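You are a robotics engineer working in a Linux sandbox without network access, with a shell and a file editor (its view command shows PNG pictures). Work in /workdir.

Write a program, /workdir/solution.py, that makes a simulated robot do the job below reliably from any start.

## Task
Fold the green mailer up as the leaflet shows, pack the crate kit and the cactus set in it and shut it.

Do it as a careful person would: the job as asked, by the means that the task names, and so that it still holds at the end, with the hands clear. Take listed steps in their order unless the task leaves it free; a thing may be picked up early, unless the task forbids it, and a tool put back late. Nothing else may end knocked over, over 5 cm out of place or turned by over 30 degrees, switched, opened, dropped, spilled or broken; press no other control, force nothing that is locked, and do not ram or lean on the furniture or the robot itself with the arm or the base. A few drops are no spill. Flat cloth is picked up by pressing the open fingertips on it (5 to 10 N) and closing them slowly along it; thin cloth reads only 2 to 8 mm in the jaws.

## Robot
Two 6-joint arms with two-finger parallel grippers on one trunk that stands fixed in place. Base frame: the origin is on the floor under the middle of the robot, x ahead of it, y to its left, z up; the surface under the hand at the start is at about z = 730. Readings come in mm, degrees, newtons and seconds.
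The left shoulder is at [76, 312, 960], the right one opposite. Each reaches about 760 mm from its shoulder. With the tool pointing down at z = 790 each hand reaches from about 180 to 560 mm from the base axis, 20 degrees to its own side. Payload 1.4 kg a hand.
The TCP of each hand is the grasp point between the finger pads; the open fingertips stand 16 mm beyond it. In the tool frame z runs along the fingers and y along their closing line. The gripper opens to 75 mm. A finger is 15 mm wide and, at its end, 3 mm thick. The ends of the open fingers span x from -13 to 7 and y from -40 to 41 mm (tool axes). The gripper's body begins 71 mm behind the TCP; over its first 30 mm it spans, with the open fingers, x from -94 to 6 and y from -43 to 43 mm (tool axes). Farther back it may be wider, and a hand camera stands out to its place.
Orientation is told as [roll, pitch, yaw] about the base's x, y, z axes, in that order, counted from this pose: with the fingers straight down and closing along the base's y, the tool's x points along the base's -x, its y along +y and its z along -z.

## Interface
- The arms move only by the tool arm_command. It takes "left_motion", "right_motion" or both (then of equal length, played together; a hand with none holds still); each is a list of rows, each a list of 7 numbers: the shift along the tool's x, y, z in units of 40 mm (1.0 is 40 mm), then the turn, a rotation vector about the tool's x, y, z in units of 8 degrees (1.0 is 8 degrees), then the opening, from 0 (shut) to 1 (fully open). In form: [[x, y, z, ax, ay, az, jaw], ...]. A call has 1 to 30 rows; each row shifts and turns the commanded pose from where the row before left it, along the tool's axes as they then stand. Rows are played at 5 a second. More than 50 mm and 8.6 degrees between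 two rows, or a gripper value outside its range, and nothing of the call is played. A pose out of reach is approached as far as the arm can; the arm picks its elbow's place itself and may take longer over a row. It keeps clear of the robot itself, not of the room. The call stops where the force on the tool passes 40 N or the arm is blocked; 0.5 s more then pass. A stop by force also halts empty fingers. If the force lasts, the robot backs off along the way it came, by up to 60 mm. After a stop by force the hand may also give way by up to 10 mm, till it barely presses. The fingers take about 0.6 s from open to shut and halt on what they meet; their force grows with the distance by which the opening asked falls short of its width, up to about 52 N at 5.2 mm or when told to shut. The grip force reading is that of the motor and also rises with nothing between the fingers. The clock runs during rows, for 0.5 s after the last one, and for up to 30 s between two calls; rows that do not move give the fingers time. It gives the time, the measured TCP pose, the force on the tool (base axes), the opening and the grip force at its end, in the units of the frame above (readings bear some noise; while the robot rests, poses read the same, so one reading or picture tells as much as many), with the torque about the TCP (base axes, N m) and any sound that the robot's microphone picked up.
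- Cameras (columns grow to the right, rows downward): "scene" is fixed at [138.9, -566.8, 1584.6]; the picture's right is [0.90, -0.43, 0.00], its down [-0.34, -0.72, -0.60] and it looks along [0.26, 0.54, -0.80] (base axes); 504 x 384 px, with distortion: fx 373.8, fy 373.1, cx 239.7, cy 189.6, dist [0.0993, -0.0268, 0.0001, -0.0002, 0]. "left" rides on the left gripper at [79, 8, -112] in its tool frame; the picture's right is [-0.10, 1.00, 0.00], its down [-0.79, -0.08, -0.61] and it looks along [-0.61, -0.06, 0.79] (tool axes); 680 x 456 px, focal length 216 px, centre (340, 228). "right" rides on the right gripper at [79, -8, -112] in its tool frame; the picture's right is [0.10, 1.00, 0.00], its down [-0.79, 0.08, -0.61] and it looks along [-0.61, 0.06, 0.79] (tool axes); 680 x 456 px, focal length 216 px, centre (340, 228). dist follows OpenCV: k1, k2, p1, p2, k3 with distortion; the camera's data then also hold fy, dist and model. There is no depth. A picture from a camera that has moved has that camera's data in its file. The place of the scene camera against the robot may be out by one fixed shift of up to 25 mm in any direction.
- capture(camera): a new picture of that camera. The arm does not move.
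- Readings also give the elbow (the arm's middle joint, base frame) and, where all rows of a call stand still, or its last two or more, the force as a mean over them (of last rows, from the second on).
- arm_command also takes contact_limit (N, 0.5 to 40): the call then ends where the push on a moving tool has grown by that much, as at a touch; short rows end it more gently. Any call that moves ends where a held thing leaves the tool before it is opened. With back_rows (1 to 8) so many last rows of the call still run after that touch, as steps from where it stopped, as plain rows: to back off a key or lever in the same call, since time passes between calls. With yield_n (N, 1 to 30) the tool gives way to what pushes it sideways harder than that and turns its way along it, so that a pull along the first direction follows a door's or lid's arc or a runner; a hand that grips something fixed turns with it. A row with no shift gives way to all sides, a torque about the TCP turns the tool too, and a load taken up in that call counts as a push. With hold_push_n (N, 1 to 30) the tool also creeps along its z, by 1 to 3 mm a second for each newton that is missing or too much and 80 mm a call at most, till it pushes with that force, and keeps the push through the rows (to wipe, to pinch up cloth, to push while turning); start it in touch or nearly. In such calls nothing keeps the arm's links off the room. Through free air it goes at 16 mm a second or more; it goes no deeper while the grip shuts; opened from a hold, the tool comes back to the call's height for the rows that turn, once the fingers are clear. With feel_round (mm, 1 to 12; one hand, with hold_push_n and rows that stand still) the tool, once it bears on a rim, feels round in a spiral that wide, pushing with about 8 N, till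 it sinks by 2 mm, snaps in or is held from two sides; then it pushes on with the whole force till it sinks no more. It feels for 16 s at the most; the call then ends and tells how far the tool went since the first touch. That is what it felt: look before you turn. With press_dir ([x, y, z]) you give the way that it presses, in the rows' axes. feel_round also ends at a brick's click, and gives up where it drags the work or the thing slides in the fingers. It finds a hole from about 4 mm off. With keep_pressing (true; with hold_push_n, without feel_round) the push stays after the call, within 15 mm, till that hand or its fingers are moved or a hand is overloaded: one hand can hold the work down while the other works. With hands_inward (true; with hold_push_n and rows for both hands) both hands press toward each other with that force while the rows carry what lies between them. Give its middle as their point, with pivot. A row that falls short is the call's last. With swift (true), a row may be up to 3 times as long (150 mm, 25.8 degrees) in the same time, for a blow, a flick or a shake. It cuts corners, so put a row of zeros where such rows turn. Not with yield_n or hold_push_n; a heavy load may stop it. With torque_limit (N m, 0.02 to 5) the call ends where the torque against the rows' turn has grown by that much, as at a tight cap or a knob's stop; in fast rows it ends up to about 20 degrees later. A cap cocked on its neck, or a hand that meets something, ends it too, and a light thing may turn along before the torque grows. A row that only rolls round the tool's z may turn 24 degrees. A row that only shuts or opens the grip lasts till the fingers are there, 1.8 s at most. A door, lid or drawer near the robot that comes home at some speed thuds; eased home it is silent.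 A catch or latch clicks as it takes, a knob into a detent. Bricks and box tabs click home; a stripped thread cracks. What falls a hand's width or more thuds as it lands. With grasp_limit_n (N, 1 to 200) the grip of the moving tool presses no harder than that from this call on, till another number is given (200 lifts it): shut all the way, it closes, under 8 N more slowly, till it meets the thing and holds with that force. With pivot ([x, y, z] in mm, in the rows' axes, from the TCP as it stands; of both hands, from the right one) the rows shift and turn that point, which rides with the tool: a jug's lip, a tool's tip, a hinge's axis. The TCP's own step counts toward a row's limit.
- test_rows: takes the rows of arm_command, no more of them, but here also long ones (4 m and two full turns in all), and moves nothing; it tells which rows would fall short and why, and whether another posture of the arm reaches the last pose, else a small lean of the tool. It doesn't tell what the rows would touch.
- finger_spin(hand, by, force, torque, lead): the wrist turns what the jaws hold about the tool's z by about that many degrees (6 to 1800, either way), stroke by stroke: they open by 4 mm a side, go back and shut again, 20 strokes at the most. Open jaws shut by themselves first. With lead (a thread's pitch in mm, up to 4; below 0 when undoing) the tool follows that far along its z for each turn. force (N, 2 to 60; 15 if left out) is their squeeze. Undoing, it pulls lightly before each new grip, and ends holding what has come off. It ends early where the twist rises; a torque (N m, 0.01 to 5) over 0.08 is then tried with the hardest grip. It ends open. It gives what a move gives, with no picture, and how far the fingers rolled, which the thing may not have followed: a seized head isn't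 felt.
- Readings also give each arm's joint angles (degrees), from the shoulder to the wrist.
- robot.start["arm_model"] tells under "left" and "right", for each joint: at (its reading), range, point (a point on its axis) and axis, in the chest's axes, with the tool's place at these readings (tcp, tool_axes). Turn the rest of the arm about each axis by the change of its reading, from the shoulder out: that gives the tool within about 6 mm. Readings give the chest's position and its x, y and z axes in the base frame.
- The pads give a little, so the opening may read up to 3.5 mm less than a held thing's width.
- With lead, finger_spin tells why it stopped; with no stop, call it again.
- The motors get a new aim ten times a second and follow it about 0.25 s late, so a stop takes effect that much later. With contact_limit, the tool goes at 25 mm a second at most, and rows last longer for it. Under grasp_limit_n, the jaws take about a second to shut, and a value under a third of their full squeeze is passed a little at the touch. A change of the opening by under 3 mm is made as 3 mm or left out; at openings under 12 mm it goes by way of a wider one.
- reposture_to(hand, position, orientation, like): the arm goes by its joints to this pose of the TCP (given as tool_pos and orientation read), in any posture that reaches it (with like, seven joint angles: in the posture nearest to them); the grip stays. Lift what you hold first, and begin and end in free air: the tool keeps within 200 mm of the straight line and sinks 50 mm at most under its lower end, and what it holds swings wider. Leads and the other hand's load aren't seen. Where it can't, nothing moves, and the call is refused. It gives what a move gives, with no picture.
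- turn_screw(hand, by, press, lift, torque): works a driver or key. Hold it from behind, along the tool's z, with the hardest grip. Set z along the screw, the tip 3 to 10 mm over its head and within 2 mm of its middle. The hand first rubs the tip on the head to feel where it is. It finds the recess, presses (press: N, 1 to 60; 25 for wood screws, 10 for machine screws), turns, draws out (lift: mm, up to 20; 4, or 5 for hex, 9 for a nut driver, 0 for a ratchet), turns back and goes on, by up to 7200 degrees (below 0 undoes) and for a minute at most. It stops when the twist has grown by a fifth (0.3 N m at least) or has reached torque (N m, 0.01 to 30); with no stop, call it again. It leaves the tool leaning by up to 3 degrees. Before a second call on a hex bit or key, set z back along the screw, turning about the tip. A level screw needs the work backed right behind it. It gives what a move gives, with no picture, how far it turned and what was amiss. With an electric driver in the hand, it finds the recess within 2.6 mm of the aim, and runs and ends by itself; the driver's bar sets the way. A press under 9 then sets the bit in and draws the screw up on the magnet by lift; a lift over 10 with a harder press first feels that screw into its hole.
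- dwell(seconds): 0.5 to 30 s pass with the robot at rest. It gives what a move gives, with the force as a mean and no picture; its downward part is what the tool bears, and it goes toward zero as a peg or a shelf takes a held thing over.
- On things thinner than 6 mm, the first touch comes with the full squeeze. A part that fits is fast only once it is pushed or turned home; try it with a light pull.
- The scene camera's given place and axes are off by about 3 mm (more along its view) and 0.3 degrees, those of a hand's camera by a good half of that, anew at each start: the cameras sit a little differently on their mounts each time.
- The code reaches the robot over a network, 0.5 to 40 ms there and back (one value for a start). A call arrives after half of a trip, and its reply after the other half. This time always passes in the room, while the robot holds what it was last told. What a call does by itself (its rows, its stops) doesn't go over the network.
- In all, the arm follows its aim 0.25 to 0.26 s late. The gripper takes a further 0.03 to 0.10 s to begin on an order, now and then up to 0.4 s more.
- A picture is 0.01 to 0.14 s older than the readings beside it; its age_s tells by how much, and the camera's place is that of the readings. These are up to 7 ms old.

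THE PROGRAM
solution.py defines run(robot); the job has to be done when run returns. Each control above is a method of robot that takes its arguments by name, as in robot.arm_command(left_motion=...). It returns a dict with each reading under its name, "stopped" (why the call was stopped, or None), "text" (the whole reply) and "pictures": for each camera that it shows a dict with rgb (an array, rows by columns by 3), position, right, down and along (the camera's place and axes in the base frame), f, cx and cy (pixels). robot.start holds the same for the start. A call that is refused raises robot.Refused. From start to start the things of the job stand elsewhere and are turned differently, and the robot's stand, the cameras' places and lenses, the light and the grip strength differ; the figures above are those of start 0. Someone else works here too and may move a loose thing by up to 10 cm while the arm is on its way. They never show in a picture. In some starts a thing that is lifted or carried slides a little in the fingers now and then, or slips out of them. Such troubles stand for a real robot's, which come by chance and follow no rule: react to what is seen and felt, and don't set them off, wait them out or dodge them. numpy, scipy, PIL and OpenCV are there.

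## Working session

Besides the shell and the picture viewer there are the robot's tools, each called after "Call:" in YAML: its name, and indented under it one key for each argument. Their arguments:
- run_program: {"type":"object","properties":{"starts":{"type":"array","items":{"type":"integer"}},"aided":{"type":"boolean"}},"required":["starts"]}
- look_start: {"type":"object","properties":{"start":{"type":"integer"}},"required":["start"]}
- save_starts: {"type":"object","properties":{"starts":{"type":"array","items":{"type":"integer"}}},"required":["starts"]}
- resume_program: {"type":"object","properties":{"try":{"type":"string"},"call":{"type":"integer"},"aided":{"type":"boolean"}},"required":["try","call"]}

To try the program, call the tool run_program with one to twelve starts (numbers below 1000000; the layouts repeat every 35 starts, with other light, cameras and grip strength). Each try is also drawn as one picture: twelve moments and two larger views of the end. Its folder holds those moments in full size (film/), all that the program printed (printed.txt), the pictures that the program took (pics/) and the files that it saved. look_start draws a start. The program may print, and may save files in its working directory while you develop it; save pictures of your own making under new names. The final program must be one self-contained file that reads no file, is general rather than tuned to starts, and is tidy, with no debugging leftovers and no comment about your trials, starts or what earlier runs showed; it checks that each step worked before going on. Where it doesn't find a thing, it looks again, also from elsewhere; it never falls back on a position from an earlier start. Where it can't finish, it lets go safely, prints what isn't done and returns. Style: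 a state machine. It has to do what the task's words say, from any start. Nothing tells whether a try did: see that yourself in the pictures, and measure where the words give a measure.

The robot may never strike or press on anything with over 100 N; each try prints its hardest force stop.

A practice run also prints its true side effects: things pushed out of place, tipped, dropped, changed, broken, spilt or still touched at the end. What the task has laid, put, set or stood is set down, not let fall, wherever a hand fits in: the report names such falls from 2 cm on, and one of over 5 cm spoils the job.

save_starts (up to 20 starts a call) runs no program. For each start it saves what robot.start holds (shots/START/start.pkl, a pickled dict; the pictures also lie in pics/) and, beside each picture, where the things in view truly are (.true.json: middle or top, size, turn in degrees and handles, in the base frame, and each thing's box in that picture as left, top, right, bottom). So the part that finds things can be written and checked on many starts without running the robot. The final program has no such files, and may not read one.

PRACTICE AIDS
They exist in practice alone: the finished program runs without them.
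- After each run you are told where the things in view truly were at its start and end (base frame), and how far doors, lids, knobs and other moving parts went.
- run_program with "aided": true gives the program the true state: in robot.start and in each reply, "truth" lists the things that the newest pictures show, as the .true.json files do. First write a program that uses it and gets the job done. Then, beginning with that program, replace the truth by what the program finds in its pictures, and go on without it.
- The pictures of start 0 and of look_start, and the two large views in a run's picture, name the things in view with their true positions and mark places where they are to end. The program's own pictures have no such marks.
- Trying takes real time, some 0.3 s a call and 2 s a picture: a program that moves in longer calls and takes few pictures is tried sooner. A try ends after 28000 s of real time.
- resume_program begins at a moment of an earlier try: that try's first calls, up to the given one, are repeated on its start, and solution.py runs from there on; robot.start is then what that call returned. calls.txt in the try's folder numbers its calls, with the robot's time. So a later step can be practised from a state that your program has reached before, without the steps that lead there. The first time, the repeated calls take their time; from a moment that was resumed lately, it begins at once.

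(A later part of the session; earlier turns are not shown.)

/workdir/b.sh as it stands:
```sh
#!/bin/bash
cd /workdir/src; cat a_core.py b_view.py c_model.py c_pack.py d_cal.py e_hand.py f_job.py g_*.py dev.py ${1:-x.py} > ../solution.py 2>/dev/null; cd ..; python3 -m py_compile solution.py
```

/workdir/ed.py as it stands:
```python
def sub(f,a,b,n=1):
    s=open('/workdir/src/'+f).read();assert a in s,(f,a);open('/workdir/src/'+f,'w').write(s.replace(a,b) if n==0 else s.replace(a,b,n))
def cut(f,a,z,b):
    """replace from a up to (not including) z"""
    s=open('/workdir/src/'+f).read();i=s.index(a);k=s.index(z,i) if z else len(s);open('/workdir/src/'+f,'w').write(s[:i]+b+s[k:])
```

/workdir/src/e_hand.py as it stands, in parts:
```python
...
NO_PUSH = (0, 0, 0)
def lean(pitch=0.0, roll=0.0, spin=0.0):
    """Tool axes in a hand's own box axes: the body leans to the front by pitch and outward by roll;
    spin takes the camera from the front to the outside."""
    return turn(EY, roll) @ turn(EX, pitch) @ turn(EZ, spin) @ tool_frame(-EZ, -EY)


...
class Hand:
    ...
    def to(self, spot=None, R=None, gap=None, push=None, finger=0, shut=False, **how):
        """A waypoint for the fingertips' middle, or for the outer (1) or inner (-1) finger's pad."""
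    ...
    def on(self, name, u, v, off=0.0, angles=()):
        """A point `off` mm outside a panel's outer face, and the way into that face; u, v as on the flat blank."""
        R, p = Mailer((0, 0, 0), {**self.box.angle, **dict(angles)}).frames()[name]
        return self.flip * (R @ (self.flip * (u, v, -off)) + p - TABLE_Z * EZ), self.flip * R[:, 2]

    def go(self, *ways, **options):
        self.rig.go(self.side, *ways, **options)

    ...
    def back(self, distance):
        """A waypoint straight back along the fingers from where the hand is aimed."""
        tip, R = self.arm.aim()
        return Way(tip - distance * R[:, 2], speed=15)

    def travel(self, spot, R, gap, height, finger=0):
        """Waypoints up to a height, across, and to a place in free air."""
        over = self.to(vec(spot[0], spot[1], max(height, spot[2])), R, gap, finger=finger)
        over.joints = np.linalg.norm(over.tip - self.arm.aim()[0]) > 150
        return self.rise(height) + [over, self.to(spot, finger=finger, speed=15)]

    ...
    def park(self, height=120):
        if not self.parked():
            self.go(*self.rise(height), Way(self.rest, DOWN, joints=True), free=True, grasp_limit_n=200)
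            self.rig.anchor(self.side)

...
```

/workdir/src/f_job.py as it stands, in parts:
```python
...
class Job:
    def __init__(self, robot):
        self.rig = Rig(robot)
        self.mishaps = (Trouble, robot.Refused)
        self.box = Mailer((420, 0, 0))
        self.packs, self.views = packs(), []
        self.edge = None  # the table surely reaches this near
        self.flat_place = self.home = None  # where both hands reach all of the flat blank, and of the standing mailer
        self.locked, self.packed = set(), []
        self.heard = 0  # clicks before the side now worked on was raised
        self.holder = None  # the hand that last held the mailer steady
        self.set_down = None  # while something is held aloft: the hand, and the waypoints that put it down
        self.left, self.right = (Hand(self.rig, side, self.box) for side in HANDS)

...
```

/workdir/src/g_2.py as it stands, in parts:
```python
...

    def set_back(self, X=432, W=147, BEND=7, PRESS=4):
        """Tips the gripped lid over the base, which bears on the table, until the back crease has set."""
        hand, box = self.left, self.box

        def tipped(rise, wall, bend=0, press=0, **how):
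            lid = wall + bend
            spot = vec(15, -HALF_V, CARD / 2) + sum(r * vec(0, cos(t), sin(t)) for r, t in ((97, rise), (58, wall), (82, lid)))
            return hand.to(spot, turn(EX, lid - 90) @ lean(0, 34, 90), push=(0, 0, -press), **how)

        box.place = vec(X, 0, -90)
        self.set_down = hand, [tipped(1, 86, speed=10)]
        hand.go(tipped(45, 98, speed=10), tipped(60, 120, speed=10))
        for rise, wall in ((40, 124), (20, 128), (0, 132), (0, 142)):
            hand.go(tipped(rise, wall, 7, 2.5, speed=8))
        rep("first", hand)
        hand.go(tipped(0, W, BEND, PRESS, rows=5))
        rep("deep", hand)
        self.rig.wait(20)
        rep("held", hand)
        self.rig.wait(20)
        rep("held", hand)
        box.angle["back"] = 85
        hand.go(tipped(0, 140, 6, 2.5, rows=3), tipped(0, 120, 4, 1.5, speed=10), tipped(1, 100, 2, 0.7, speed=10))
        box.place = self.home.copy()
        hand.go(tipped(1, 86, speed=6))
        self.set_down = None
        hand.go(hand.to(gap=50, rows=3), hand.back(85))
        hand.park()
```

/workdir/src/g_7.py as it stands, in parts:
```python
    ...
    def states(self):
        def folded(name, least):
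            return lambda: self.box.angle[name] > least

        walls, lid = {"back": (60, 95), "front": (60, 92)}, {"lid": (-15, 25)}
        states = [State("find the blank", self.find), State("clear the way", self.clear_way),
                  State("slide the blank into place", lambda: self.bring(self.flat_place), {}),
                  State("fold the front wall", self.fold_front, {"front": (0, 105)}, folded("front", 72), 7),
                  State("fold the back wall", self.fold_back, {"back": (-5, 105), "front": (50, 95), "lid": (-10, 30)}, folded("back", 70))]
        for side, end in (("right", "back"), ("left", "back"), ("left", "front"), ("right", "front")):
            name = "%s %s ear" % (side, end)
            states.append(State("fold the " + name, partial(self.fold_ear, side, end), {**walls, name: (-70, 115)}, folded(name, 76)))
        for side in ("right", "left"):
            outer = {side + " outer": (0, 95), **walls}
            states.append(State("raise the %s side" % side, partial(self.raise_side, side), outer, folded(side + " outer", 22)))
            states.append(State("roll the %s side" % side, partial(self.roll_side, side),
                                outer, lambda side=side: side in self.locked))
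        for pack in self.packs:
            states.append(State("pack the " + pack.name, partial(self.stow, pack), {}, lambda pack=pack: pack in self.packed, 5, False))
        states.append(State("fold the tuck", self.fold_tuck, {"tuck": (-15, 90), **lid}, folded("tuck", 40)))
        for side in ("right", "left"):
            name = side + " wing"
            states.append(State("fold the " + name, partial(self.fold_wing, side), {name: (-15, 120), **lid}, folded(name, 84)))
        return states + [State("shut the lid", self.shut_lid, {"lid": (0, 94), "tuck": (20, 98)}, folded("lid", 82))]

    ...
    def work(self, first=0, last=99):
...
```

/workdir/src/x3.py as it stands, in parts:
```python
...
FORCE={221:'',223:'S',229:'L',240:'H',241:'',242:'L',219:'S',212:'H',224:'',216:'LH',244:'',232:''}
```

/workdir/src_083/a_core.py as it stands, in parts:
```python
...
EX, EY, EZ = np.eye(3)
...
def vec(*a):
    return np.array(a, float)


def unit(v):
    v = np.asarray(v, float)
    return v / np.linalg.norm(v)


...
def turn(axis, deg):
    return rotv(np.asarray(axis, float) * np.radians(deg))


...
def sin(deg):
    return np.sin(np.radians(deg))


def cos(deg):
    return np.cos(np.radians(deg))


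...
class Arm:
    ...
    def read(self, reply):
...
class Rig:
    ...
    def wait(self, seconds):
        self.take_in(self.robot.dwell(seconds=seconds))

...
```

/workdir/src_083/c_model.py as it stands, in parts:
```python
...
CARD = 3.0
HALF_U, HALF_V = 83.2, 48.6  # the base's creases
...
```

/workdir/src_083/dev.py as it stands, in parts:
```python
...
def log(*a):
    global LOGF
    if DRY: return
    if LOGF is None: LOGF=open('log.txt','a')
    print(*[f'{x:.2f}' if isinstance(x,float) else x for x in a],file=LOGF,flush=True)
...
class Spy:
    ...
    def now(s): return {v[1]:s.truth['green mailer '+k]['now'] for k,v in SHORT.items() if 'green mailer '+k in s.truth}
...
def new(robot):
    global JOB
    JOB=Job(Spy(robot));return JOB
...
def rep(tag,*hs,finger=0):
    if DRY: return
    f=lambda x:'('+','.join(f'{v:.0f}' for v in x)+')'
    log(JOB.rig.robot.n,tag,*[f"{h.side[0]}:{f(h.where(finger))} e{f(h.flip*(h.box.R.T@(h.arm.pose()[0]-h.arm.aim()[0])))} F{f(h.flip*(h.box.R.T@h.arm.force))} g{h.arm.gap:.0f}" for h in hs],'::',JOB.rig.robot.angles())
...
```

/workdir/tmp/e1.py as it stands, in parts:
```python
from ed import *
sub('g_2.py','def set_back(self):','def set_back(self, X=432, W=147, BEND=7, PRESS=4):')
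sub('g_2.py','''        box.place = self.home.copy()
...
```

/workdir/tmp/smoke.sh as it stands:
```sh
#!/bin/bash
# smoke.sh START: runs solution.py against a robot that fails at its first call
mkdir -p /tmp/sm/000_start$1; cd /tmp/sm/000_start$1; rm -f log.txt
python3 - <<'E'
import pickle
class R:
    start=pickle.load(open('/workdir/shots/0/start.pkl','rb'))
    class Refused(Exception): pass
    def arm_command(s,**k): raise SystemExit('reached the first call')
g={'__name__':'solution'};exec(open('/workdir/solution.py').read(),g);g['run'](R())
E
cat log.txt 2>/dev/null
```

```bash
cd /workdir; for d in runs/086_*; do echo "== $d"; head -1 $d/log.txt; awk '/CK s4/,0' $d/log.txt | grep -E "#|first|deep|held|seen|END|MISHAP" | cut -c1-200; done; awk '/CK s2/,/CK s4/' runs/086_start221/log.txt | cut -c1-200
```

```text
== runs/086_start212
VAR (405, 144, 7, 2.5)
123 first l:(12,-66,82) e(-3,1,3) F(-1,1,4) g2 :: B=137 lid=12 Lbe=-3 |409,-15,-90
124 deep l:(12,-69,78) e(-3,1,3) F(0,0,4) g2 :: B=139 Lbe=-6 |408,-15,-89
125 held l:(12,-70,78) e(-3,1,3) F(0,-0,4) g2 ::  |408,-15,-89
126 held l:(13,-70,77) e(-2,0,2) F(-0,0,4) g2 :: Lbe=-8 |408,-14,-89
134 seen lrs 0.95 [405.  -15.8 -89.6] F~74 B~81 lid~3 ::  |407,-13,-89
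CK end END call 134 t 316 04:05 cpu 18
END {'front': 76.3, 'back': 82.3, 'lid': 1.3, 'left back ear': -1.3, 'left inner': 1.1, 'left wing': -1.4, 'right back ear': -1.3, 'right wing': 3.4}
== runs/086_start221
VAR (432, 149, 5, 5.5)
170 first l:(12,-68,83) e(-3,-1,3) F(2,0,5) g2 :: B=137 lid=12 Lbe=-2 |436,-9,-90 tilt 1
   # 171 ["left hand out of reach, approached as far as the arm can: row 4 (row 4: the arm would meet the robot's body; short by 4.0 mm and 1.0 degrees)"]
   # 174 ["left hand out of reach, approached as far as the arm can: row 1 (row 1: the arm would meet the robot's body; short by 19.0 mm and 3.0 degrees)"]
MISHAP a pose is out of reach ['fold_back', 'set_back']
189 seen lrs 0.94 [430.6  -2.3 -86.6] F~77 B~79 lid~3 ::  |434,-2,-86
CK end END call 189 t 368 04:06 cpu 24
END {'front': 78.9, 'back': 79.5, 'lid': 1.1, 'left back ear': -1.2, 'left inner': 1.1, 'left wing': -1.1, 'right back ear': -1.2, 'right wing': 1.2}
== runs/086_start229
VAR (432, 151, 7, 4)
131 first l:(13,-67,82) e(-2,0,3) F(-1,-0,4) g2 :: B=137 lid=13 Lbe=-3 |433,-9,-90
MISHAP the left hand cannot reach [354.  15. 790.] ['fold_back', 'set_back']
144 seen lrs 0.94 [426.4 -13.  -85.4] F~74 B~72 lid~4 ::  |425,-3,-84
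CK end END call 144 t 303 04:04 cpu 19
END {'front': 75.6, 'back': 73.5, 'left back ear': -1.4, 'left top': 1.1, 'left inner': 1.1, 'left wing': -1.4, 'right back ear': -1.4, 'right wing': 3.3}
== runs/086_start232
VAR (432, 147, 7, 4)
133 first l:(13,-67,82) e(-2,1,3) F(-3,1,4) g2 :: B=137 lid=12 Lbe=-3 |433,-28,-92 tilt 1
   # 134 ["left hand out of reach, approached as far as the arm can: row 5 (row 5: the arm would meet the robot's body; short by 5.0 mm and 1.0 degrees)"]
136 deep l:(12,-71,78) e(-1,2,4) F(2,-0,1) g2 :: B=139 Lbe=-7 |433,-29,-92 tilt 3
137 held l:(13,-71,79) e(-1,2,5) F(1,-1,1) g2 ::  |433,-29,-92 tilt 3
138 held l:(12,-71,79) e(-1,2,5) F(0,-1,2) g2 ::  |433,-29,-92 tilt 3
146 seen lrs 0.93 [404.6  -8.1 -89.7] F~79 B~81 lid~3 ::  |402,-23,-92
CK end END call 146 t 343 04:06 cpu 20
END {'front': 79.7, 'back': 81.3, 'lid': 1.1, 'left back ear': -1.2, 'left inner': 1.1, 'left wing': -1.3, 'right back ear': -1.2, 'right wing': 3.2}
== runs/086_start242
VAR (432, 147, 3, 7.5)
120 first l:(12,-66,83) e(-3,2,3) F(-1,2,5) g2 :: B=138 lid=12 Lbe=-3 |421,-21,-91 tilt 1
   # 121 ["left hand out of reach, approached as far as the arm can: row 5 (row 5: the arm would meet the robot's body; short by 7.0 mm and 1.0 degrees)"]
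123 deep l:(12,-68,82) e(-1,3,6) F(-0,0,0) g2 :: Lbe=-7 |421,-22,-92 tilt 2
124 held l:(12,-68,82) e(-1,3,6) F(1,-1,0) g2 ::  |421,-22,-92 tilt 2
125 held l:(12,-68,82) e(-1,3,6) F(0,-1,1) g2 ::  |421,-22,-92 tilt 3
133 seen lrs 0.97 [398.4 -14.7 -89.9] F~74 B~80 lid~3 ::  |389,-18,-90
CK end END call 133 t 307 04:04 cpu 17
END {'front': 75.5, 'back': 80.5, 'lid': 1.2, 'left back ear': -1.3, 'left inner': 1.1, 'left wing': -1.3, 'right back ear': -1.3, 'right wing': 2.5}
CK s2 slide the blank into place call 63 t 102 03:58 cpu 8
65 stroke left 0 [  0.  -0. -90.] [276.9  24.7 733. ] [350.6  25.9 733. ] [349.7  24.  730.5]
68 moved 1.00 [ 351.6   29.2 -120.6]  ::  |358,32,-121
70 stroke left 1 [ 0. -0.  0.] [499.7 152.6 730. ] [374.1 196.1 730. ] [412.6 185.7 744.1]
73 moved 1.00 [ 316.9   26.  -101.6]  ::  |322,29,-101
74 stroke left 1 [ 0. -0.  0.] [416.8 190.9 730. ] [339.6 199.3 730. ] [381.8 190.7 744.5]
77 moved 1.00 [303.9  19.3 -94.7]  ::  |309,22,-95
78 stroke left 0 [ 0. 10.  0.] [302.6  22.4 734. ] [347.9   6.6 734. ] [345.1   9.8 730.5]
81 moved 0.98 [336.7   4.9 -92.5]  ::  |343,9,-92
CK s3 fold the front wall call 81 t 150 04:00 cpu 13
81 in the way crate kit [414.5 199.9  90.9]
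83 pack crat [0.89, 0.68] [414.8 203.2  91.2] [419.0, 205.0, 738.0] 91.00
85 pack crat [0.78, 0.68] [413.7 203.1 450.9] [419.0, 205.0, 738.0] 91.00
87 gripped l:(200,68,5) e(-1,-0,-2) F(1,-2,0) g51 ::  |343,9,-92
97 seen r 0.90 [335.9   6.7 -92.1]  ::  |342,8,-92
   # 103 ['stopped in row 5 (right hand): the force on the tool passed its limit at 40 N (the readings are from after the stop); the commanded pose is now the me']
MISHAP a move was cut short: stopped in row 5 (right hand): the force on the tool passed its limit at 40 N (the readings are from after the stop); the comman ['fold_front', 'peel_front', 'peel']
CK r112 RETRY a move was cut short: stopped in row 5 (right hand): the force on the tool passed its limit at 40 N (the readings are from after the stop); the commanded pose is now the measured one cal
115 seen lrs 0.90 [347.9   6.6 -91.3] F~0 ::  |353,8,-91
117 seen r 0.90 [347.4   5.3 -91.4]  ::  |353,8,-91
123 pinch 7.6 r:(58,-44,3) e(1,-4,-2) F(4,-4,24) g66 ::  |351,8,-91
124 rolled r:(57,-42,2) e(-1,-1,-7) F(2,-8,22) g59 :: F=44 |351,8,-91
128 seen r 0.91 [345.8   7.1 -91.3] F~22 :: F=21 |351,8,-91
130 at edge r:(62,-99,7) e(2,3,0) F(2,-5,1) g75 l:(24,22,-2) e(1,-3,-5) F(-1,-0,23) g75 ::  |351,8,-91
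136 aim 151.14
137 held r:(62,-16,30) e(2,-4,3) F(1,-2,5) g75 l:(24,22,-2) e(1,-3,-5) F(0,0,24) g75 :: F=139 Lfe=-9 Rfe=-9 |352,8,-91
145 seen lrs 0.91 [347.    6.7 -91.2] F~81 :: Lfe=-1 Rfe=-1 |352,8,-91
CK s4 fold the back wall call 145 t 278 04:03 cpu 20
```

```bash
cd /workdir && cat > tmp/e4.py <<'EOF'
from ed import *
s=open('src/g_2.py').read()
s=s[:s.index('    def set_back(')]+'''    def set_back(self, FORCE=9.5):
        """Tips the gripped lid over the base, which bears on the table, and presses the back wall down till its crease has set."""
        hand, helper, box = self.left, self.right, self.box

        def tipped(rise, wall, load, **how):
            lid = wall + 7 * load
            spot = vec(15, -HALF_V, CARD / 2) + sum(r * vec(0, cos(t), sin(t)) for r, t in ((97, rise), (58, wall), (82, lid)))
            return hand.to(spot, turn(EX, lid - 90) @ lean(0, 34, 90), push=(0, 0, -2.5 * load), **how)

        box.place = self.home.copy()
        self.set_down, self.holder = (hand, [tipped(1, 86, 0, speed=10)]), hand
        hand.go(tipped(45, 98, 0, speed=10), tipped(60, 120, 0, speed=10))
        for rise, wall in ((40, 124), (20, 128), (0, 132), (0, 143)):
            hand.go(tipped(rise, wall, 1, speed=8))
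        rep("first", hand)
        spot, inward = helper.on("back", 45, HALF_V + 50, 4, {"back": 143})
        helper.go(*helper.travel(spot - 25 * inward, lean(0, 28, 90), 0, 120), helper.to(spot, speed=5),
                  helper.to(push=FORCE * unit(inward - EZ), rows=5))
        rep("deep %s" % spot.round(), hand, helper)
        self.rig.wait(22)
        rep("held", hand, helper)
        helper.go(helper.to(push=NO_PUSH, rows=4), helper.to(spot - 30 * inward, speed=10))
        helper.park()
        box.angle["back"], self.back_set = 85, True
        hand.go(tipped(0, 120, 0.6, speed=10), tipped(1, 100, 0.3, speed=10), tipped(1, 86, 0, speed=10))
        self.set_down = None
        hand.go(hand.to(gap=50, rows=3), hand.back(85))
        hand.park()
'''
open('src/g_2.py','w').write(s)
sub('f_job.py','''        self.locked, self.packed = set(), []
''','''        self.back_set, self.locked, self.packed = False, set(), []
''')
sub('g_7.py','''"lid": (-10, 30)}, folded("back", 70))]''','''"lid": (-10, 30)},
                        lambda: self.back_set and self.box.angle["back"] > 70)]''')
EOF
PYTHONPATH=. python3 tmp/e4.py; cat > src/x4.py <<'EOF'
@guard
def run(robot):
    j=new(robot);n=int(os.getcwd().split('start')[-1].split('/')[0]);v=VAR[n]
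    log('VAR',v);Job.set_back.__defaults__=v
    j.work(0,7)
    log('END',{k:round(x,1) for k,x in j.rig.robot.now().items() if abs(x)>1})
VAR={212:(7,),242:(9.5,),229:(12,)}
EOF
./b.sh x4.py; tmp/smoke.sh 212; python3 tmp/feas.py "[(402,0),(415,0)]"; grep -n "HINGES\|PANELS = " -A22 src/c_model.py | head -50
```

```text
VAR (7,)
CK s0 find the blank call 0 t 0 04:08 cpu 0
(402, 0) 
(415, 0) 
72:PANELS = {name: Panel(name, *data) for name, data in cut_pattern().items()}
73-RIMS = {name: panel.rim(PANELS.values()) for name, panel in PANELS.items()}
74-
75-
76-def lineage(name):
77-    return [name] + lineage(PANELS[name].parent) if PANELS[name].parent else []
78-
79-
80-class Mailer:
81-    """Where the mailer lies and how far each crease is folded."""
82-
83-    def __init__(self, place, angles=None):
84-        self.place = np.array(place, float)
85-        self.angle = dict(angles or {name: 0.0 for name in PANELS})
86-
87-    @property
88-    def R(self):
89-        return turn(EZ, self.place[2])
90-
91-    def at(self, *uvw):
92-        return vec(*self.place[:2], TABLE_Z) + self.R @ vec(*uvw)
93-
94-    def toward(self, *uvw):reached the first call
```

```bash
cd /workdir && ls && cat b.sh && cat src/x4.py && cat src/x3.py
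```

```text
__pycache__
b.sh
build.sh
crop.py
d.sh
dry.py
ed.py
film.py
l.sh
old
pics
runs
shots
show.py
side.py
solution.py
src
src_082
src_083
start0
t.sh
tmp
#!/bin/bash
cd /workdir/src; cat a_core.py b_view.py c_model.py c_pack.py d_cal.py e_hand.py f_job.py g_*.py dev.py ${1:-x.py} > ../solution.py 2>/dev/null; cd ..; python3 -m py_compile solution.py
@guard
def run(robot):
    j=new(robot);n=int(os.getcwd().split('start')[-1].split('/')[0]);v=VAR[n]
    log('VAR',v);Job.set_back.__defaults__=v
    j.work(0,7)
    log('END',{k:round(x,1) for k,x in j.rig.robot.now().items() if abs(x)>1})
VAR={212:(7,),242:(9.5,),229:(12,)}
@guard
def run(robot):
    j=new(robot);n=int(os.getcwd().split('start')[-1].split('/')[0]);plan=FORCE.get(n,'')
    log('FORCE',plan)
    if 'L' in plan:
        def once(hand):
            del j.lock_tab
            def pinch(w, roll, gap, **how): return hand.to(vec(75, -3, w), lean(33, roll), gap, finger=-1, shut=True, **how)
            hand.go(hand.to(vec(53, -3, 18), lean(33, -7), 37, NO_PUSH, finger=-1, speed=4))
            hand.go(pinch(20, -7, 15, rows=8), pinch(20, 0, 10, rows=4), grasp_limit_n=25);rep("shut", hand, finger=-1)
            hand.go(hand.to(push=NO_PUSH, rows=2), hand.to(gap=30, rows=3), hand.to(vec(80, -25, 85), lean(33, 10), 36, speed=12), free=True);rep("left", hand)
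            return False
    for number,state in enumerate(j.states()):
        save("s%d"%number,j,state.name)
        if number==10 and 'L' in plan: j.lock_tab=once
        if number==17 and 'S' in plan: j.shift_to(j.home+vec(26,24,5))
        if number==18 and 'H' in plan:
            real=j.right.follow
            def stop(*a):
                del j.right.follow;real(*a);rep('36',j.right,finger=-1);raise Trouble('forced')
            j.right.follow=stop
        if j.pass_through(state):
            log("GAVE UP",state.name)
            if number in (1,13,14): continue
            return
    save("end",j,"END")
FORCE={221:'',223:'S',229:'L',240:'H',241:'',242:'L',219:'S',212:'H',224:'',216:'LH',244:'',232:''}
```

Call:
run_program:
  starts: [212,242,229]
  aided: true

```text
start 212: the program ran to its end; ended at 423 s after 182 calls; force stops 0; side effects: none; picture: runs/087_start212/film.png
truly, at the start (base frame, mm): green mailer middle [443.0, 26.0, 731.0], turned -115.0 degrees; crate kit middle [622.0, 243.0, 738.0], turned 77.0 degrees; green mailer inside top [446.0, 24.0, 733.0], turned -115.0 degrees; cactus set middle [684.0, -174.0, 738.0], turned -35.0 degrees; glazed roof panel middle [218.0, -560.0, 738.0], turned 180.0 degrees; stair tread middle [371.0, -570.0, 772.0], turned -180.0 degrees; stair tread middle [468.0, -570.0, 772.0], turned -180.0 degrees; stair tread middle [371.0, -662.0, 772.0], turned -180.0 degrees; stair tread middle [468.0, -662.0, 772.0], turned -180.0 degrees; newel post middle [570.0, -542.0, 769.0], turned 180.0 degrees; green mailer right inner wall middle [367.0, -133.0, 731.0], turned to -0.0 degrees (shut 90.0, open 0.0); pole sleeve middle [620.0, -542.0, 763.0], turned 180.0 degrees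; green mailer right wall top middle [381.0, -105.0, 731.0], turned to -0.0 degrees (shut 90.0, open 0.0)
truly, at the end (base frame, mm): green mailer middle [409.0, -13.0, 731.0], turned -90.0 degrees; crate kit middle [622.0, 243.0, 738.0], turned 77.0 degrees; green mailer inside top [413.0, -13.0, 733.0], turned -90.0 degrees; cactus set middle [684.0, -174.0, 738.0], turned -35.0 degrees; glazed roof panel middle [218.0, -560.0, 738.0], turned 180.0 degrees; stair tread middle [371.0, -570.0, 772.0], turned -180.0 degrees; green mailer right inner wall middle [409.0, -189.0, 732.0], turned to -0.1 degrees (shut 90.0, open 0.0); green mailer right wall top middle [409.0, -158.0, 732.0], turned to 0.0 degrees (shut 90.0, open 0.0); green mailer right front ear middle [355.0, -114.0, 758.0], turned to -0.7 degrees (shut 90.0, open 0.0); stair tread middle [468.0, -570.0, 772.0], turned -180.0 degrees; green mailer left inner wall middle [409.0, 164.0, 733.0], turned to 1.0 degrees (shut 90.0, open 0.0); green mailer right lid wing middle [464.0, -106.0, 836.0], turned to 3.5 degrees (shut 90.0, open 0.0); green mailer right outer wall middle [409.0, -125.0, 732.0], turned to 0.3 degrees (shut 90.0, open 0.0); green mailer left wall top middle [409.0, 132.0, 732.0], turned to 0.9 degrees (shut 90.0, open 0.0); green mailer left front ear middle [355.0, 88.0, 758.0], turned to -0.6 degrees (shut 90.0, open 0.0); stair tread middle [371.0, -662.0, 772.0], turned -180.0 degrees
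truly, parts that move: green mailer right inner wall turns from 90 (shut) to 0 (open) degrees: -0 at the start, -0.2 to -0 on the way, -0.1 at the end; green mailer right wall top turns from 90 (shut) to 0 (open) degrees: -0 at the start, -0.3 to 0.1 on the way, 0 at the end; green mailer left front ear turns from 90 (shut) to 0 (open) degrees: -0 at the start, -10.9 to -0 on the way, -0.6 at the end; green mailer left inner wall turns from 90 (shut) to 0 (open) degrees: -0 at the start, -0 to 1.3 on the way, 1 at the end; green mailer left wall top turns from 90 (shut) to 0 (open) degrees: -0 at the start, -0.1 to 3.3 on the way, 0.9 at the end; green mailer right outer wall turns from 90 (shut) to 0 (open) degrees: -0 at the start, -3.5 to 0.6 on the way, 0.3 at the end; green mailer left outer wall turns from 90 (shut) to 0 (open) degrees: -0 at the start, -0 to 3 on the way, 0 at the end; green mailer front wall turns from 90 (shut) to 0 (open) degrees: 0 at the start, 0 to 140 on the way, 78.5 at the end
The mailer is packed and shut.

start 242: the program ran to its end; ended at 417 s after 180 calls; force stops 0; side effects: none; picture: runs/087_start242/film.png
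truly, at the start (base frame, mm): green mailer middle [409.0, -1.0, 731.0], turned -105.0 degrees; crate kit middle [604.0, 239.0, 738.0], turned -54.0 degrees; green mailer inside top [412.0, -2.0, 733.0], turned -105.0 degrees; cactus set middle [657.0, -204.0, 738.0], turned -27.0 degrees; green mailer right front ear middle [310.0, -80.0, 731.0], turned to -0.0 degrees (shut 90.0, open 0.0); green mailer right inner wall middle [364.0, -172.0, 731.0], turned to -0.0 degrees (shut 90.0, open 0.0); green mailer right wall top middle [372.0, -141.0, 731.0], turned to -0.0 degrees (shut 90.0, open 0.0); green mailer right outer wall middle [380.0, -110.0, 731.0], turned to -0.0 degrees (shut 90.0, open 0.0); green mailer right back ear middle [457.0, -118.0, 731.0], turned to 0.0 degrees (shut 90.0, open 0.0); green mailer front wall middle [334.0, 18.0, 731.0], turned to 0.0 degrees (shut 90.0, open 0.0); green mailer back wall middle [484.0, -20.0, 731.0], turned to -0.0 degrees (shut 90.0, open 0.0); green mailer right lid wing middle [534.0, -129.0, 731.0], turned to 0.0 degrees (shut 90.0, open 0.0); green mailer left front ear middle [360.0, 116.0, 731.0], turned to -0.0 degrees (shut 90.0, open 0.0); green mailer lid middle [557.0, -39.0, 731.0], turned to -0.0 degrees (shut 90.0, open 0.0); green mailer left outer wall middle [437.0, 108.0, 731.0], turned to -0.0 degrees (shut 90.0, open 0.0); green mailer left back ear middle [507.0, 78.0, 731.0], turned to 0.0 degrees (shut 90.0, open 0.0)
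truly, at the end (base frame, mm): green mailer middle [387.0, -16.0, 731.0], turned -91.0 degrees; green mailer inside top [391.0, -16.0, 733.0], turned -91.0 degrees; cactus set middle [657.0, -204.0, 738.0], turned -27.0 degrees; stair tread middle [321.0, -570.0, 772.0], turned -180.0 degrees; glazed roof panel middle [168.0, -560.0, 738.0], turned 180.0 degrees; green mailer right inner wall middle [384.0, -192.0, 732.0], turned to -0.0 degrees (shut 90.0, open 0.0); stair tread middle [418.0, -570.0, 772.0], turned -180.0 degrees; green mailer left inner wall middle [390.0, 160.0, 733.0], turned to 1.0 degrees (shut 90.0, open 0.0); green mailer right wall top middle [385.0, -161.0, 732.0], turned to 0.1 degrees (shut 90.0, open 0.0); green mailer right front ear middle [330.0, -116.0, 758.0], turned to -0.6 degrees (shut 90.0, open 0.0); stair tread middle [321.0, -662.0, 772.0], turned -180.0 degrees; green mailer right lid wing middle [439.0, -110.0, 836.0], turned to 1.4 degrees (shut 90.0, open 0.0); green mailer left wall top middle [389.0, 129.0, 732.0], turned to 0.9 degrees (shut 90.0, open 0.0); green mailer right outer wall middle [385.0, -129.0, 732.0], turned to 0.5 degrees (shut 90.0, open 0.0); green mailer left front ear middle [333.0, 86.0, 758.0], turned to -0.5 degrees (shut 90.0, open 0.0); stair tread middle [418.0, -662.0, 772.0], turned -180.0 degrees
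truly, parts that move: green mailer right front ear turns from 90 (shut) to 0 (open) degrees: -0 at the start, -9.8 to 0.1 on the way, -0.6 at the end; green mailer right inner wall turns from 90 (shut) to 0 (open) degrees: -0 at the start, -0 to -0 on the way, -0 at the end; green mailer right wall top turns from 90 (shut) to 0 (open) degrees: -0 at the start, -0 to 0.2 on the way, 0.1 at the end; green mailer right outer wall turns from 90 (shut) to 0 (open) degrees: -0 at the start, -0.9 to 0.7 on the way, 0.5 at the end; green mailer right back ear turns from 90 (shut) to 0 (open) degrees: 0 at the start, -21 to 159.1 on the way, 95 at the end; green mailer front wall turns from 90 (shut) to 0 (open) degrees: 0 at the start, 0 to 139.4 on the way, 75.2 at the end; green mailer back wall turns from 90 (shut) to 0 (open) degrees: -0 at the start, -0.4 to 145.4 on the way, 86.6 at the end; green mailer right lid wing turns from 90 (shut) to 0 (open) degrees: 0 at the start, 0 to 15.2 on the way, 1.4 at the end
The mailer is packed and shut.

start 229: the program ran to its end; ended at 478 s after 213 calls; force stops 0; side effects: none; picture: runs/087_start229/film.png
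truly, at the start (base frame, mm): green mailer middle [299.0, -12.0, 731.0], turned -99.0 degrees; crate kit middle [488.0, 153.0, 738.0], turned -3.0 degrees; green mailer inside top [303.0, -13.0, 733.0], turned -99.0 degrees; cactus set middle [467.0, -278.0, 738.0], turned 51.0 degrees; newel post middle [420.0, -642.0, 769.0], turned 180.0 degrees; stair tread middle [318.0, -670.0, 772.0], turned -180.0 degrees; stair tread middle [221.0, -670.0, 772.0], turned -180.0 degrees; pole sleeve middle [470.0, -642.0, 763.0], turned 180.0 degrees; stair tread middle [318.0, -762.0, 772.0], turned -180.0 degrees; stair tread middle [221.0, -762.0, 772.0], turned -180.0 degrees; tiled stair base middle [470.0, -775.0, 839.0], turned 180.0 degrees; stair tread middle [618.0, -664.0, 772.0], turned 0.0 degrees; green mailer left inner wall middle [328.0, 162.0, 731.0], turned to -0.0 degrees (shut 90.0, open 0.0); green mailer right inner wall middle [270.0, -186.0, 731.0], turned to -0.0 degrees (shut 90.0, open 0.0); stair landing middle [618.0, -769.0, 772.0], turned 0.0 degrees; green mailer left wall top middle [323.0, 131.0, 731.0], turned to -0.0 degrees (shut 90.0, open 0.0)
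truly, at the end (base frame, mm): green mailer middle [403.0, 7.0, 731.0], turned -89.0 degrees; crate kit middle [523.0, 181.0, 738.0], turned -59.0 degrees; green mailer inside top [407.0, 7.0, 733.0], turned -89.0 degrees; cactus set middle [467.0, -278.0, 738.0], turned 51.0 degrees; green mailer right inner wall middle [404.0, -170.0, 732.0], turned to -0.0 degrees (shut 90.0, open 0.0); green mailer left inner wall middle [401.0, 183.0, 733.0], turned to 1.0 degrees (shut 90.0, open 0.0); green mailer right wall top middle [404.0, -138.0, 732.0], turned to -0.0 degrees (shut 90.0, open 0.0); green mailer left wall top middle [401.0, 152.0, 732.0], turned to 0.9 degrees (shut 90.0, open 0.0); green mailer right front ear middle [346.0, -95.0, 758.0], turned to -0.8 degrees (shut 90.0, open 0.0); green mailer left front ear middle [344.0, 107.0, 758.0], turned to -0.6 degrees (shut 90.0, open 0.0); newel post middle [420.0, -642.0, 769.0], turned 180.0 degrees; stair tread middle [318.0, -670.0, 772.0], turned -180.0 degrees; stair tread middle [221.0, -670.0, 772.0], turned -180.0 degrees; green mailer right lid wing middle [458.0, -86.0, 836.0], turned to 2.1 degrees (shut 90.0, open 0.0); green mailer right outer wall middle [404.0, -106.0, 732.0], turned to 0.3 degrees (shut 90.0, open 0.0); green mailer left outer wall middle [401.0, 119.0, 732.0], turned to 0.0 degrees (shut 90.0, open 0.0)
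truly, parts that move: green mailer left inner wall turns from 90 (shut) to 0 (open) degrees: -0 at the start, -0 to 2.8 on the way, 1 at the end; green mailer right inner wall turns from 90 (shut) to 0 (open) degrees: -0 at the start, -0 to -0 on the way, -0 at the end; green mailer left wall top turns from 90 (shut) to 0 (open) degrees: -0 at the start, -0 to 4.2 on the way, 0.9 at the end; green mailer right wall top turns from 90 (shut) to 0 (open) degrees: -0 at the start, -0 to -0 on the way, -0 at the end; green mailer right outer wall turns from 90 (shut) to 0 (open) degrees: -0 at the start, -1.5 to 0.6 on the way, 0.3 at the end; green mailer right back ear turns from 90 (shut) to 0 (open) degrees: 0 at the start, -24.4 to 157.6 on the way, 94.3 at the end; green mailer left front ear turns from 90 (shut) to 0 (open) degrees: -0 at the start, -9.9 to -0 on the way, -0.6 at the end; green mailer left outer wall turns from 90 (shut) to 0 (open) degrees: -0 at the start, -0 to 3 on the way, 0 at the end
The mailer is packed and shut.
```

```bash
cd /workdir && for s in 212 242 229; do echo == $s; grep -E "VAR|first|deep|held|END|MISHAP|RETRY|GAVE|EXC|CK" runs/087_start$s/log.txt | cut -c1-330; done; cat src/g_2.py
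```

```text
== 212
VAR (7,)
CK s0 find the blank call 0 t 0 04:10 cpu 0
CK s1 clear the way call 44 t 67 04:12 cpu 6
CK s2 slide the blank into place call 52 t 82 04:13 cpu 8
CK s3 fold the front wall call 66 t 117 04:13 cpu 11
89 held r:(61,-15,30) e(1,-6,4) F(1,-1,6) g75 l:(24,23,-0) e(-0,-3,-5) F(1,-1,23) g73 :: F=140 Lfe=-11 Rfe=-11 |386,6,-90
CK s4 fold the back wall call 97 t 192 04:16 cpu 14
123 first l:(12,-69,82) e(-3,0,4) F(-0,0,4) g2 :: B=138 lid=13 Lbe=-3 |406,-14,-90 tilt 1
125 deep [45. 12. 36.] l:(12,-70,79) e(-3,-1,2) F(-2,-1,3) g2 r:(50,10,32) e(3,-2,-4) F(1,1,4) g0 :: B=141 lid=10 Rbe=-9 |406,-14,-90
126 held l:(13,-72,78) e(-2,-3,0) F(0,1,3) g2 r:(51,9,31) e(4,-4,-6) F(-1,1,4) g0 :: B=143 lid=8 Rbe=-15 |405,-14,-90
CK s5 fold the right back ear call 136 t 310 04:20 cpu 20
CK s6 fold the left back ear call 159 t 367 04:23 cpu 24
CK end END call 182 t 422 04:24 cpu 28
END {'front': 78.5, 'back': 85.0, 'lid': 1.4, 'left back ear': 90.6, 'left wing': -1.3, 'right back ear': 89.6, 'right wing': 3.5}
== 242
VAR (9.5,)
CK s0 find the blank call 0 t 0 04:10 cpu 0
CK s1 clear the way call 44 t 66 04:12 cpu 6
CK s2 slide the blank into place call 52 t 80 04:12 cpu 8
CK s3 fold the front wall call 64 t 110 04:13 cpu 11
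88 held r:(61,-14,31) e(1,-4,4) F(2,-3,5) g75 l:(24,23,0) e(0,-2,-3) F(1,-0,25) g75 :: F=139 Lfe=-10 Rfe=-10 |359,5,-92
CK s4 fold the back wall call 96 t 185 04:15 cpu 13
120 first l:(12,-66,83) e(-3,3,5) F(-1,1,3) g2 :: B=138 lid=12 Lbe=-3 |392,-18,-91 tilt 1
122 deep [45. 12. 36.] l:(12,-68,79) e(-3,0,2) F(0,0,4) g2 r:(49,8,34) e(3,-5,-2) F(1,2,8) g0 :: B=142 lid=8 Rbe=-12 |391,-18,-91
123 held l:(13,-70,77) e(-2,-1,-1) F(-1,0,2) g2 r:(49,6,32) e(3,-6,-4) F(0,3,6) g0 :: B=145 lid=4 Rbe=-21 |391,-18,-91
CK s5 fold the right back ear call 133 t 299 04:20 cpu 18
CK s6 fold the left back ear call 156 t 356 04:23 cpu 22
CK end END call 180 t 417 04:25 cpu 32
END {'front': 75.2, 'back': 86.6, 'lid': 1.3, 'left back ear': 94.8, 'left wing': -1.1, 'right back ear': 95.0, 'right wing': 1.4}
== 229
VAR (12,)
CK s0 find the blank call 0 t 0 04:10 cpu 0
CK s1 clear the way call 42 t 62 04:12 cpu 7
CK s2 slide the blank into place call 60 t 98 04:13 cpu 9
CK s3 fold the front wall call 83 t 153 04:14 cpu 12
104 held r:(60,-15,32) e(-0,-2,3) F(1,-1,6) g75 l:(25,20,-1) e(1,-4,-3) F(1,-1,25) g75 :: F=139 Lfe=-10 Rfe=-10 |342,8,-88
CK s4 fold the back wall call 112 t 218 04:16 cpu 15
141 first l:(12,-69,82) e(-3,0,5) F(-1,0,5) g2 :: B=138 lid=13 Lbe=-3 |404,-14,-89 tilt 1
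143 deep [45. 12. 36.] l:(13,-71,78) e(-2,-2,1) F(-1,-0,4) g2 r:(50,7,30) e(3,-5,-6) F(-1,2,8) g0 :: B=142 lid=8 Rbe=-11 |402,-14,-90
144 held l:(14,-74,75) e(-1,-5,-2) F(-0,-1,2) g2 r:(50,4,27) e(3,-8,-8) F(-1,4,7) g0 :: B=147 lid=4 Rbe=-24 |401,-14,-90
CK s5 fold the right back ear call 154 t 344 04:22 cpu 21
CK s6 fold the left back ear call 190 t 420 04:24 cpu 26
CK end END call 213 t 477 04:26 cpu 30
END {'front': 71.9, 'back': 85.6, 'lid': 1.4, 'left back ear': 95.2, 'left wing': -1.2, 'right back ear': 94.3, 'right wing': 2.1}

    @staticmethod
    def check_grip(hand, name, least=0.8, most=6.0):
        if not least < hand.arm.gap < most:
            raise Trouble("the fingers missed the " + name)

    def wall_grip(self, hand, u, tip=0.0, shift=(0, 0, 0), grip=DEEP, **how):
        """A waypoint for fingers on both faces of the front wall, which leans out by `tip` more than at rest."""
        slant, (height, roll) = 90 - self.box.angle["front"] + tip, grip
        return hand.to(vec(u, -HALF_V - height * sin(slant), CARD / 2 + height * cos(slant)) + shift,
                       turn(EX, slant) @ lean(0, roll, 90), **how)

    def take_wall(self, hand, u, grip=DEEP):
        """Comes down the front wall's slant and grips it."""
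        slant = 90 - self.box.angle["front"]
        over = vec(u + 15, -HALF_V - 72 * sin(slant), CARD / 2 + 72 * cos(slant))
        hand.go(*hand.travel(over, turn(EX, slant) @ lean(0, grip[1], 90), 40, 80), self.wall_grip(hand, u, grip=grip, speed=10), free=True)
        self.rig.settle(hand.side, within=1.5)
        hand.go(hand.to(gap=0, rows=4), grasp_limit_n=200)
        rep("took", hand)
        self.check_grip(hand, "front wall")

    def hold_wall(self, hand, u, grip=DEEP):
        """Grips the front wall, stands it upright and presses the mailer on the table."""
        self.take_wall(hand, u, grip)
        self.holder, self.box.angle["front"] = hand, 86
        hand.go(self.wall_grip(hand, u, grip=grip, push=(0, 0, -6), speed=5, rows=3))

    def fold_back(self):
        self.raise_back()
        self.set_back()

    def raise_back(self):
        actor, holder, box = self.right, self.left, self.box

        def fork(rise, angle, u=62, shift=(0, 0, 0), **how):
            out, share = vec(0, cos(angle), sin(angle)), angle / 90
            hinge = vec(u, -HALF_V, CARD / 2) + 2 * HALF_V * vec(0, cos(rise), sin(rise))
            return actor.to(hinge + 115 * out + shift, tool_frame(-vec(1, -0.2 + 0.22 * share, 0.12 + 0.22 * share), -out), **how)

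        up, R, first = vec(0, -15, 70), lean(30), box.angle["back"] + box.angle["lid"] / 2
        place = np.maximum(self.flat_place, (380, 0, -90))
        actor.park()
        if first < 28:
            self.take_wall(holder, 25)
            self.set_down = holder, [self.wall_grip(holder, 25, speed=10)]
            lift = [self.wall_grip(holder, 25, 0, (0, 0, 15), speed=8)]
            if place[0] > box.place[0] + 20:  # the higher it hangs, the less far back its end reaches
                lift.append(self.wall_grip(holder, 25, 15, (0, -5, 88), speed=10))
            box.place = place
            holder.go(*lift, self.wall_grip(holder, 25, 29, up, speed=10))
            actor.go(*actor.rise(110), fork(0, first, 175, up + vec(0, -20, 14), gap=OPEN, joints=True), fork(0, first, shift=up, speed=15))
            actor.go(actor.to(gap=0, rows=4), grasp_limit_n=200)
            self.check_grip(actor, "lid", most=14)
            self.rig.move(left=[self.wall_grip(holder, 25, 17, rows=8)], right=[fork(16, 16 + first, rows=8)])
            self.set_down = actor, [fork(0, 22, speed=10)]
            rep("handed", actor, holder)
            holder.go(holder.to(gap=36, rows=3), self.wall_grip(holder, 40, 17, (0, -10, 45), speed=12),
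                      self.wall_grip(holder, 40, 8, (0, -8, 85), speed=12), holder.to(vec(20, 0, 105), R, speed=15),
                      holder.to(vec(20, 8, 50), gap=OPEN, speed=12))
            rep("released", actor, holder)
            holder.go(holder.to(vec(20, -3, 24), speed=12))
            self.rig.move(left=[holder.to(vec(20, -3, CARD + heel(R)), rows=6), holder.to(push=bear(R, 18), rows=3)],
                          right=[fork(0, 31, push=(0, -0.8, 1.4), rows=6), actor.to(rows=3)])
            self.set_down = None
        else:
            self.shift_to(place)
            holder.press(20, -3, R, OPEN, 18, 85)
            actor.go(*actor.rise(110), fork(0, first, 175, (0, 0, 14), gap=OPEN, joints=True), fork(0, first, speed=15))
        actor.go(*[fork(0, t, shift=5 * vec(0, -sin(t), cos(t)), gap=20, push=1.8 * vec(0, -sin(t), cos(t)), speed=10)
                   for t in (45, 60, 75, 88) if t > min(first, 80)])
        actor.go(actor.to(gap=0, rows=4))
        rep("up", actor, holder)
        self.check_grip(actor, "lid", most=14)
        far = np.linalg.norm(actor.where()[1:] - (HALF_V, CARD / 2))
        box.angle["back"] = 75
        self.rig.move(left=[holder.to(push=NO_PUSH, rows=3), holder.to(vec(30, -25, 85), speed=12), holder.to(vec(90, -40, 200), speed=25)],
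                      right=[actor.to(push=NO_PUSH, rows=3)])
        actor.go(actor.to(actor.where() + vec(0, -5, 25), push=NO_PUSH, speed=10))
        out = -actor.axes()[:, 0]
        spot = (actor.where() + (140 - far) * unit(out * (0, 1, 1))) * (0, 1, 1) + 15 * EX
        self.take_lid(holder, spot, np.degrees(np.arctan2(out[2], out[1])))
        actor.go(actor.to(gap=45, push=NO_PUSH, rows=3), actor.back(90))
        actor.park()

    def take_lid(self, hand, spot, angle):
        """Grips the standing lid from above, over the tuck flap."""
        R = turn(EX, angle - 90) @ lean(0, 34, 90)
        hand.go(*hand.travel(spot - 90 * R[:, 2], R, OPEN, 200), hand.to(spot, speed=15), free=True)
        hand.go(hand.to(gap=0, rows=4))
        rep("lid", hand)
        self.check_grip(hand, "lid")

    def set_back(self, FORCE=9.5):
        """Tips the gripped lid over the base, which bears on the table, and presses the back wall down till its crease has set."""
        hand, helper, box = self.left, self.right, self.box

        def tipped(rise, wall, load, **how):
            lid = wall + 7 * load
            spot = vec(15, -HALF_V, CARD / 2) + sum(r * vec(0, cos(t), sin(t)) for r, t in ((97, rise), (58, wall), (82, lid)))
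            return hand.to(spot, turn(EX, lid - 90) @ lean(0, 34, 90), push=(0, 0, -2.5 * load), **how)

        box.place = self.home.copy()
        self.set_down, self.holder = (hand, [tipped(1, 86, 0, speed=10)]), hand
        hand.go(tipped(45, 98, 0, speed=10), tipped(60, 120, 0, speed=10))
        for rise, wall in ((40, 124), (20, 128), (0, 132), (0, 143)):
            hand.go(tipped(rise, wall, 1, speed=8))
        rep("first", hand)
        spot, inward = helper.on("back", 45, HALF_V + 50, 4, {"back": 143})
        helper.go(*helper.travel(spot - 25 * inward, lean(0, 28, 90), 0, 120), helper.to(spot, speed=5),
                  helper.to(push=FORCE * unit(inward - EZ), rows=5))
        rep("deep %s" % spot.round(), hand, helper)
        self.rig.wait(22)
        rep("held", hand, helper)
        helper.go(helper.to(push=NO_PUSH, rows=4), helper.to(spot - 30 * inward, speed=10))
        helper.park()
        box.angle["back"], self.back_set = 85, True
        hand.go(tipped(0, 120, 0.6, speed=10), tipped(1, 100, 0.3, speed=10), tipped(1, 86, 0, speed=10))
        self.set_down = None
        hand.go(hand.to(gap=50, rows=3), hand.back(85))
        hand.park()
```

```bash
cd /workdir && cat > /tmp/e.py <<'EOF'
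from ed import *
sub('g_2.py','def set_back(self, FORCE=9.5):','def set_back(self):')
sub('g_2.py','helper.to(push=FORCE * unit(inward - EZ), rows=5))','helper.to(push=8 * unit(inward - EZ), rows=5))')
EOF
PYTHONPATH=. python3 /tmp/e.py && ./b.sh x3.py && tmp/smoke.sh 221 | tail -3; cp -r src src_087
```

```text
FORCE 
CK s0 find the blank call 0 t 0 04:27 cpu 0reached the first call
```

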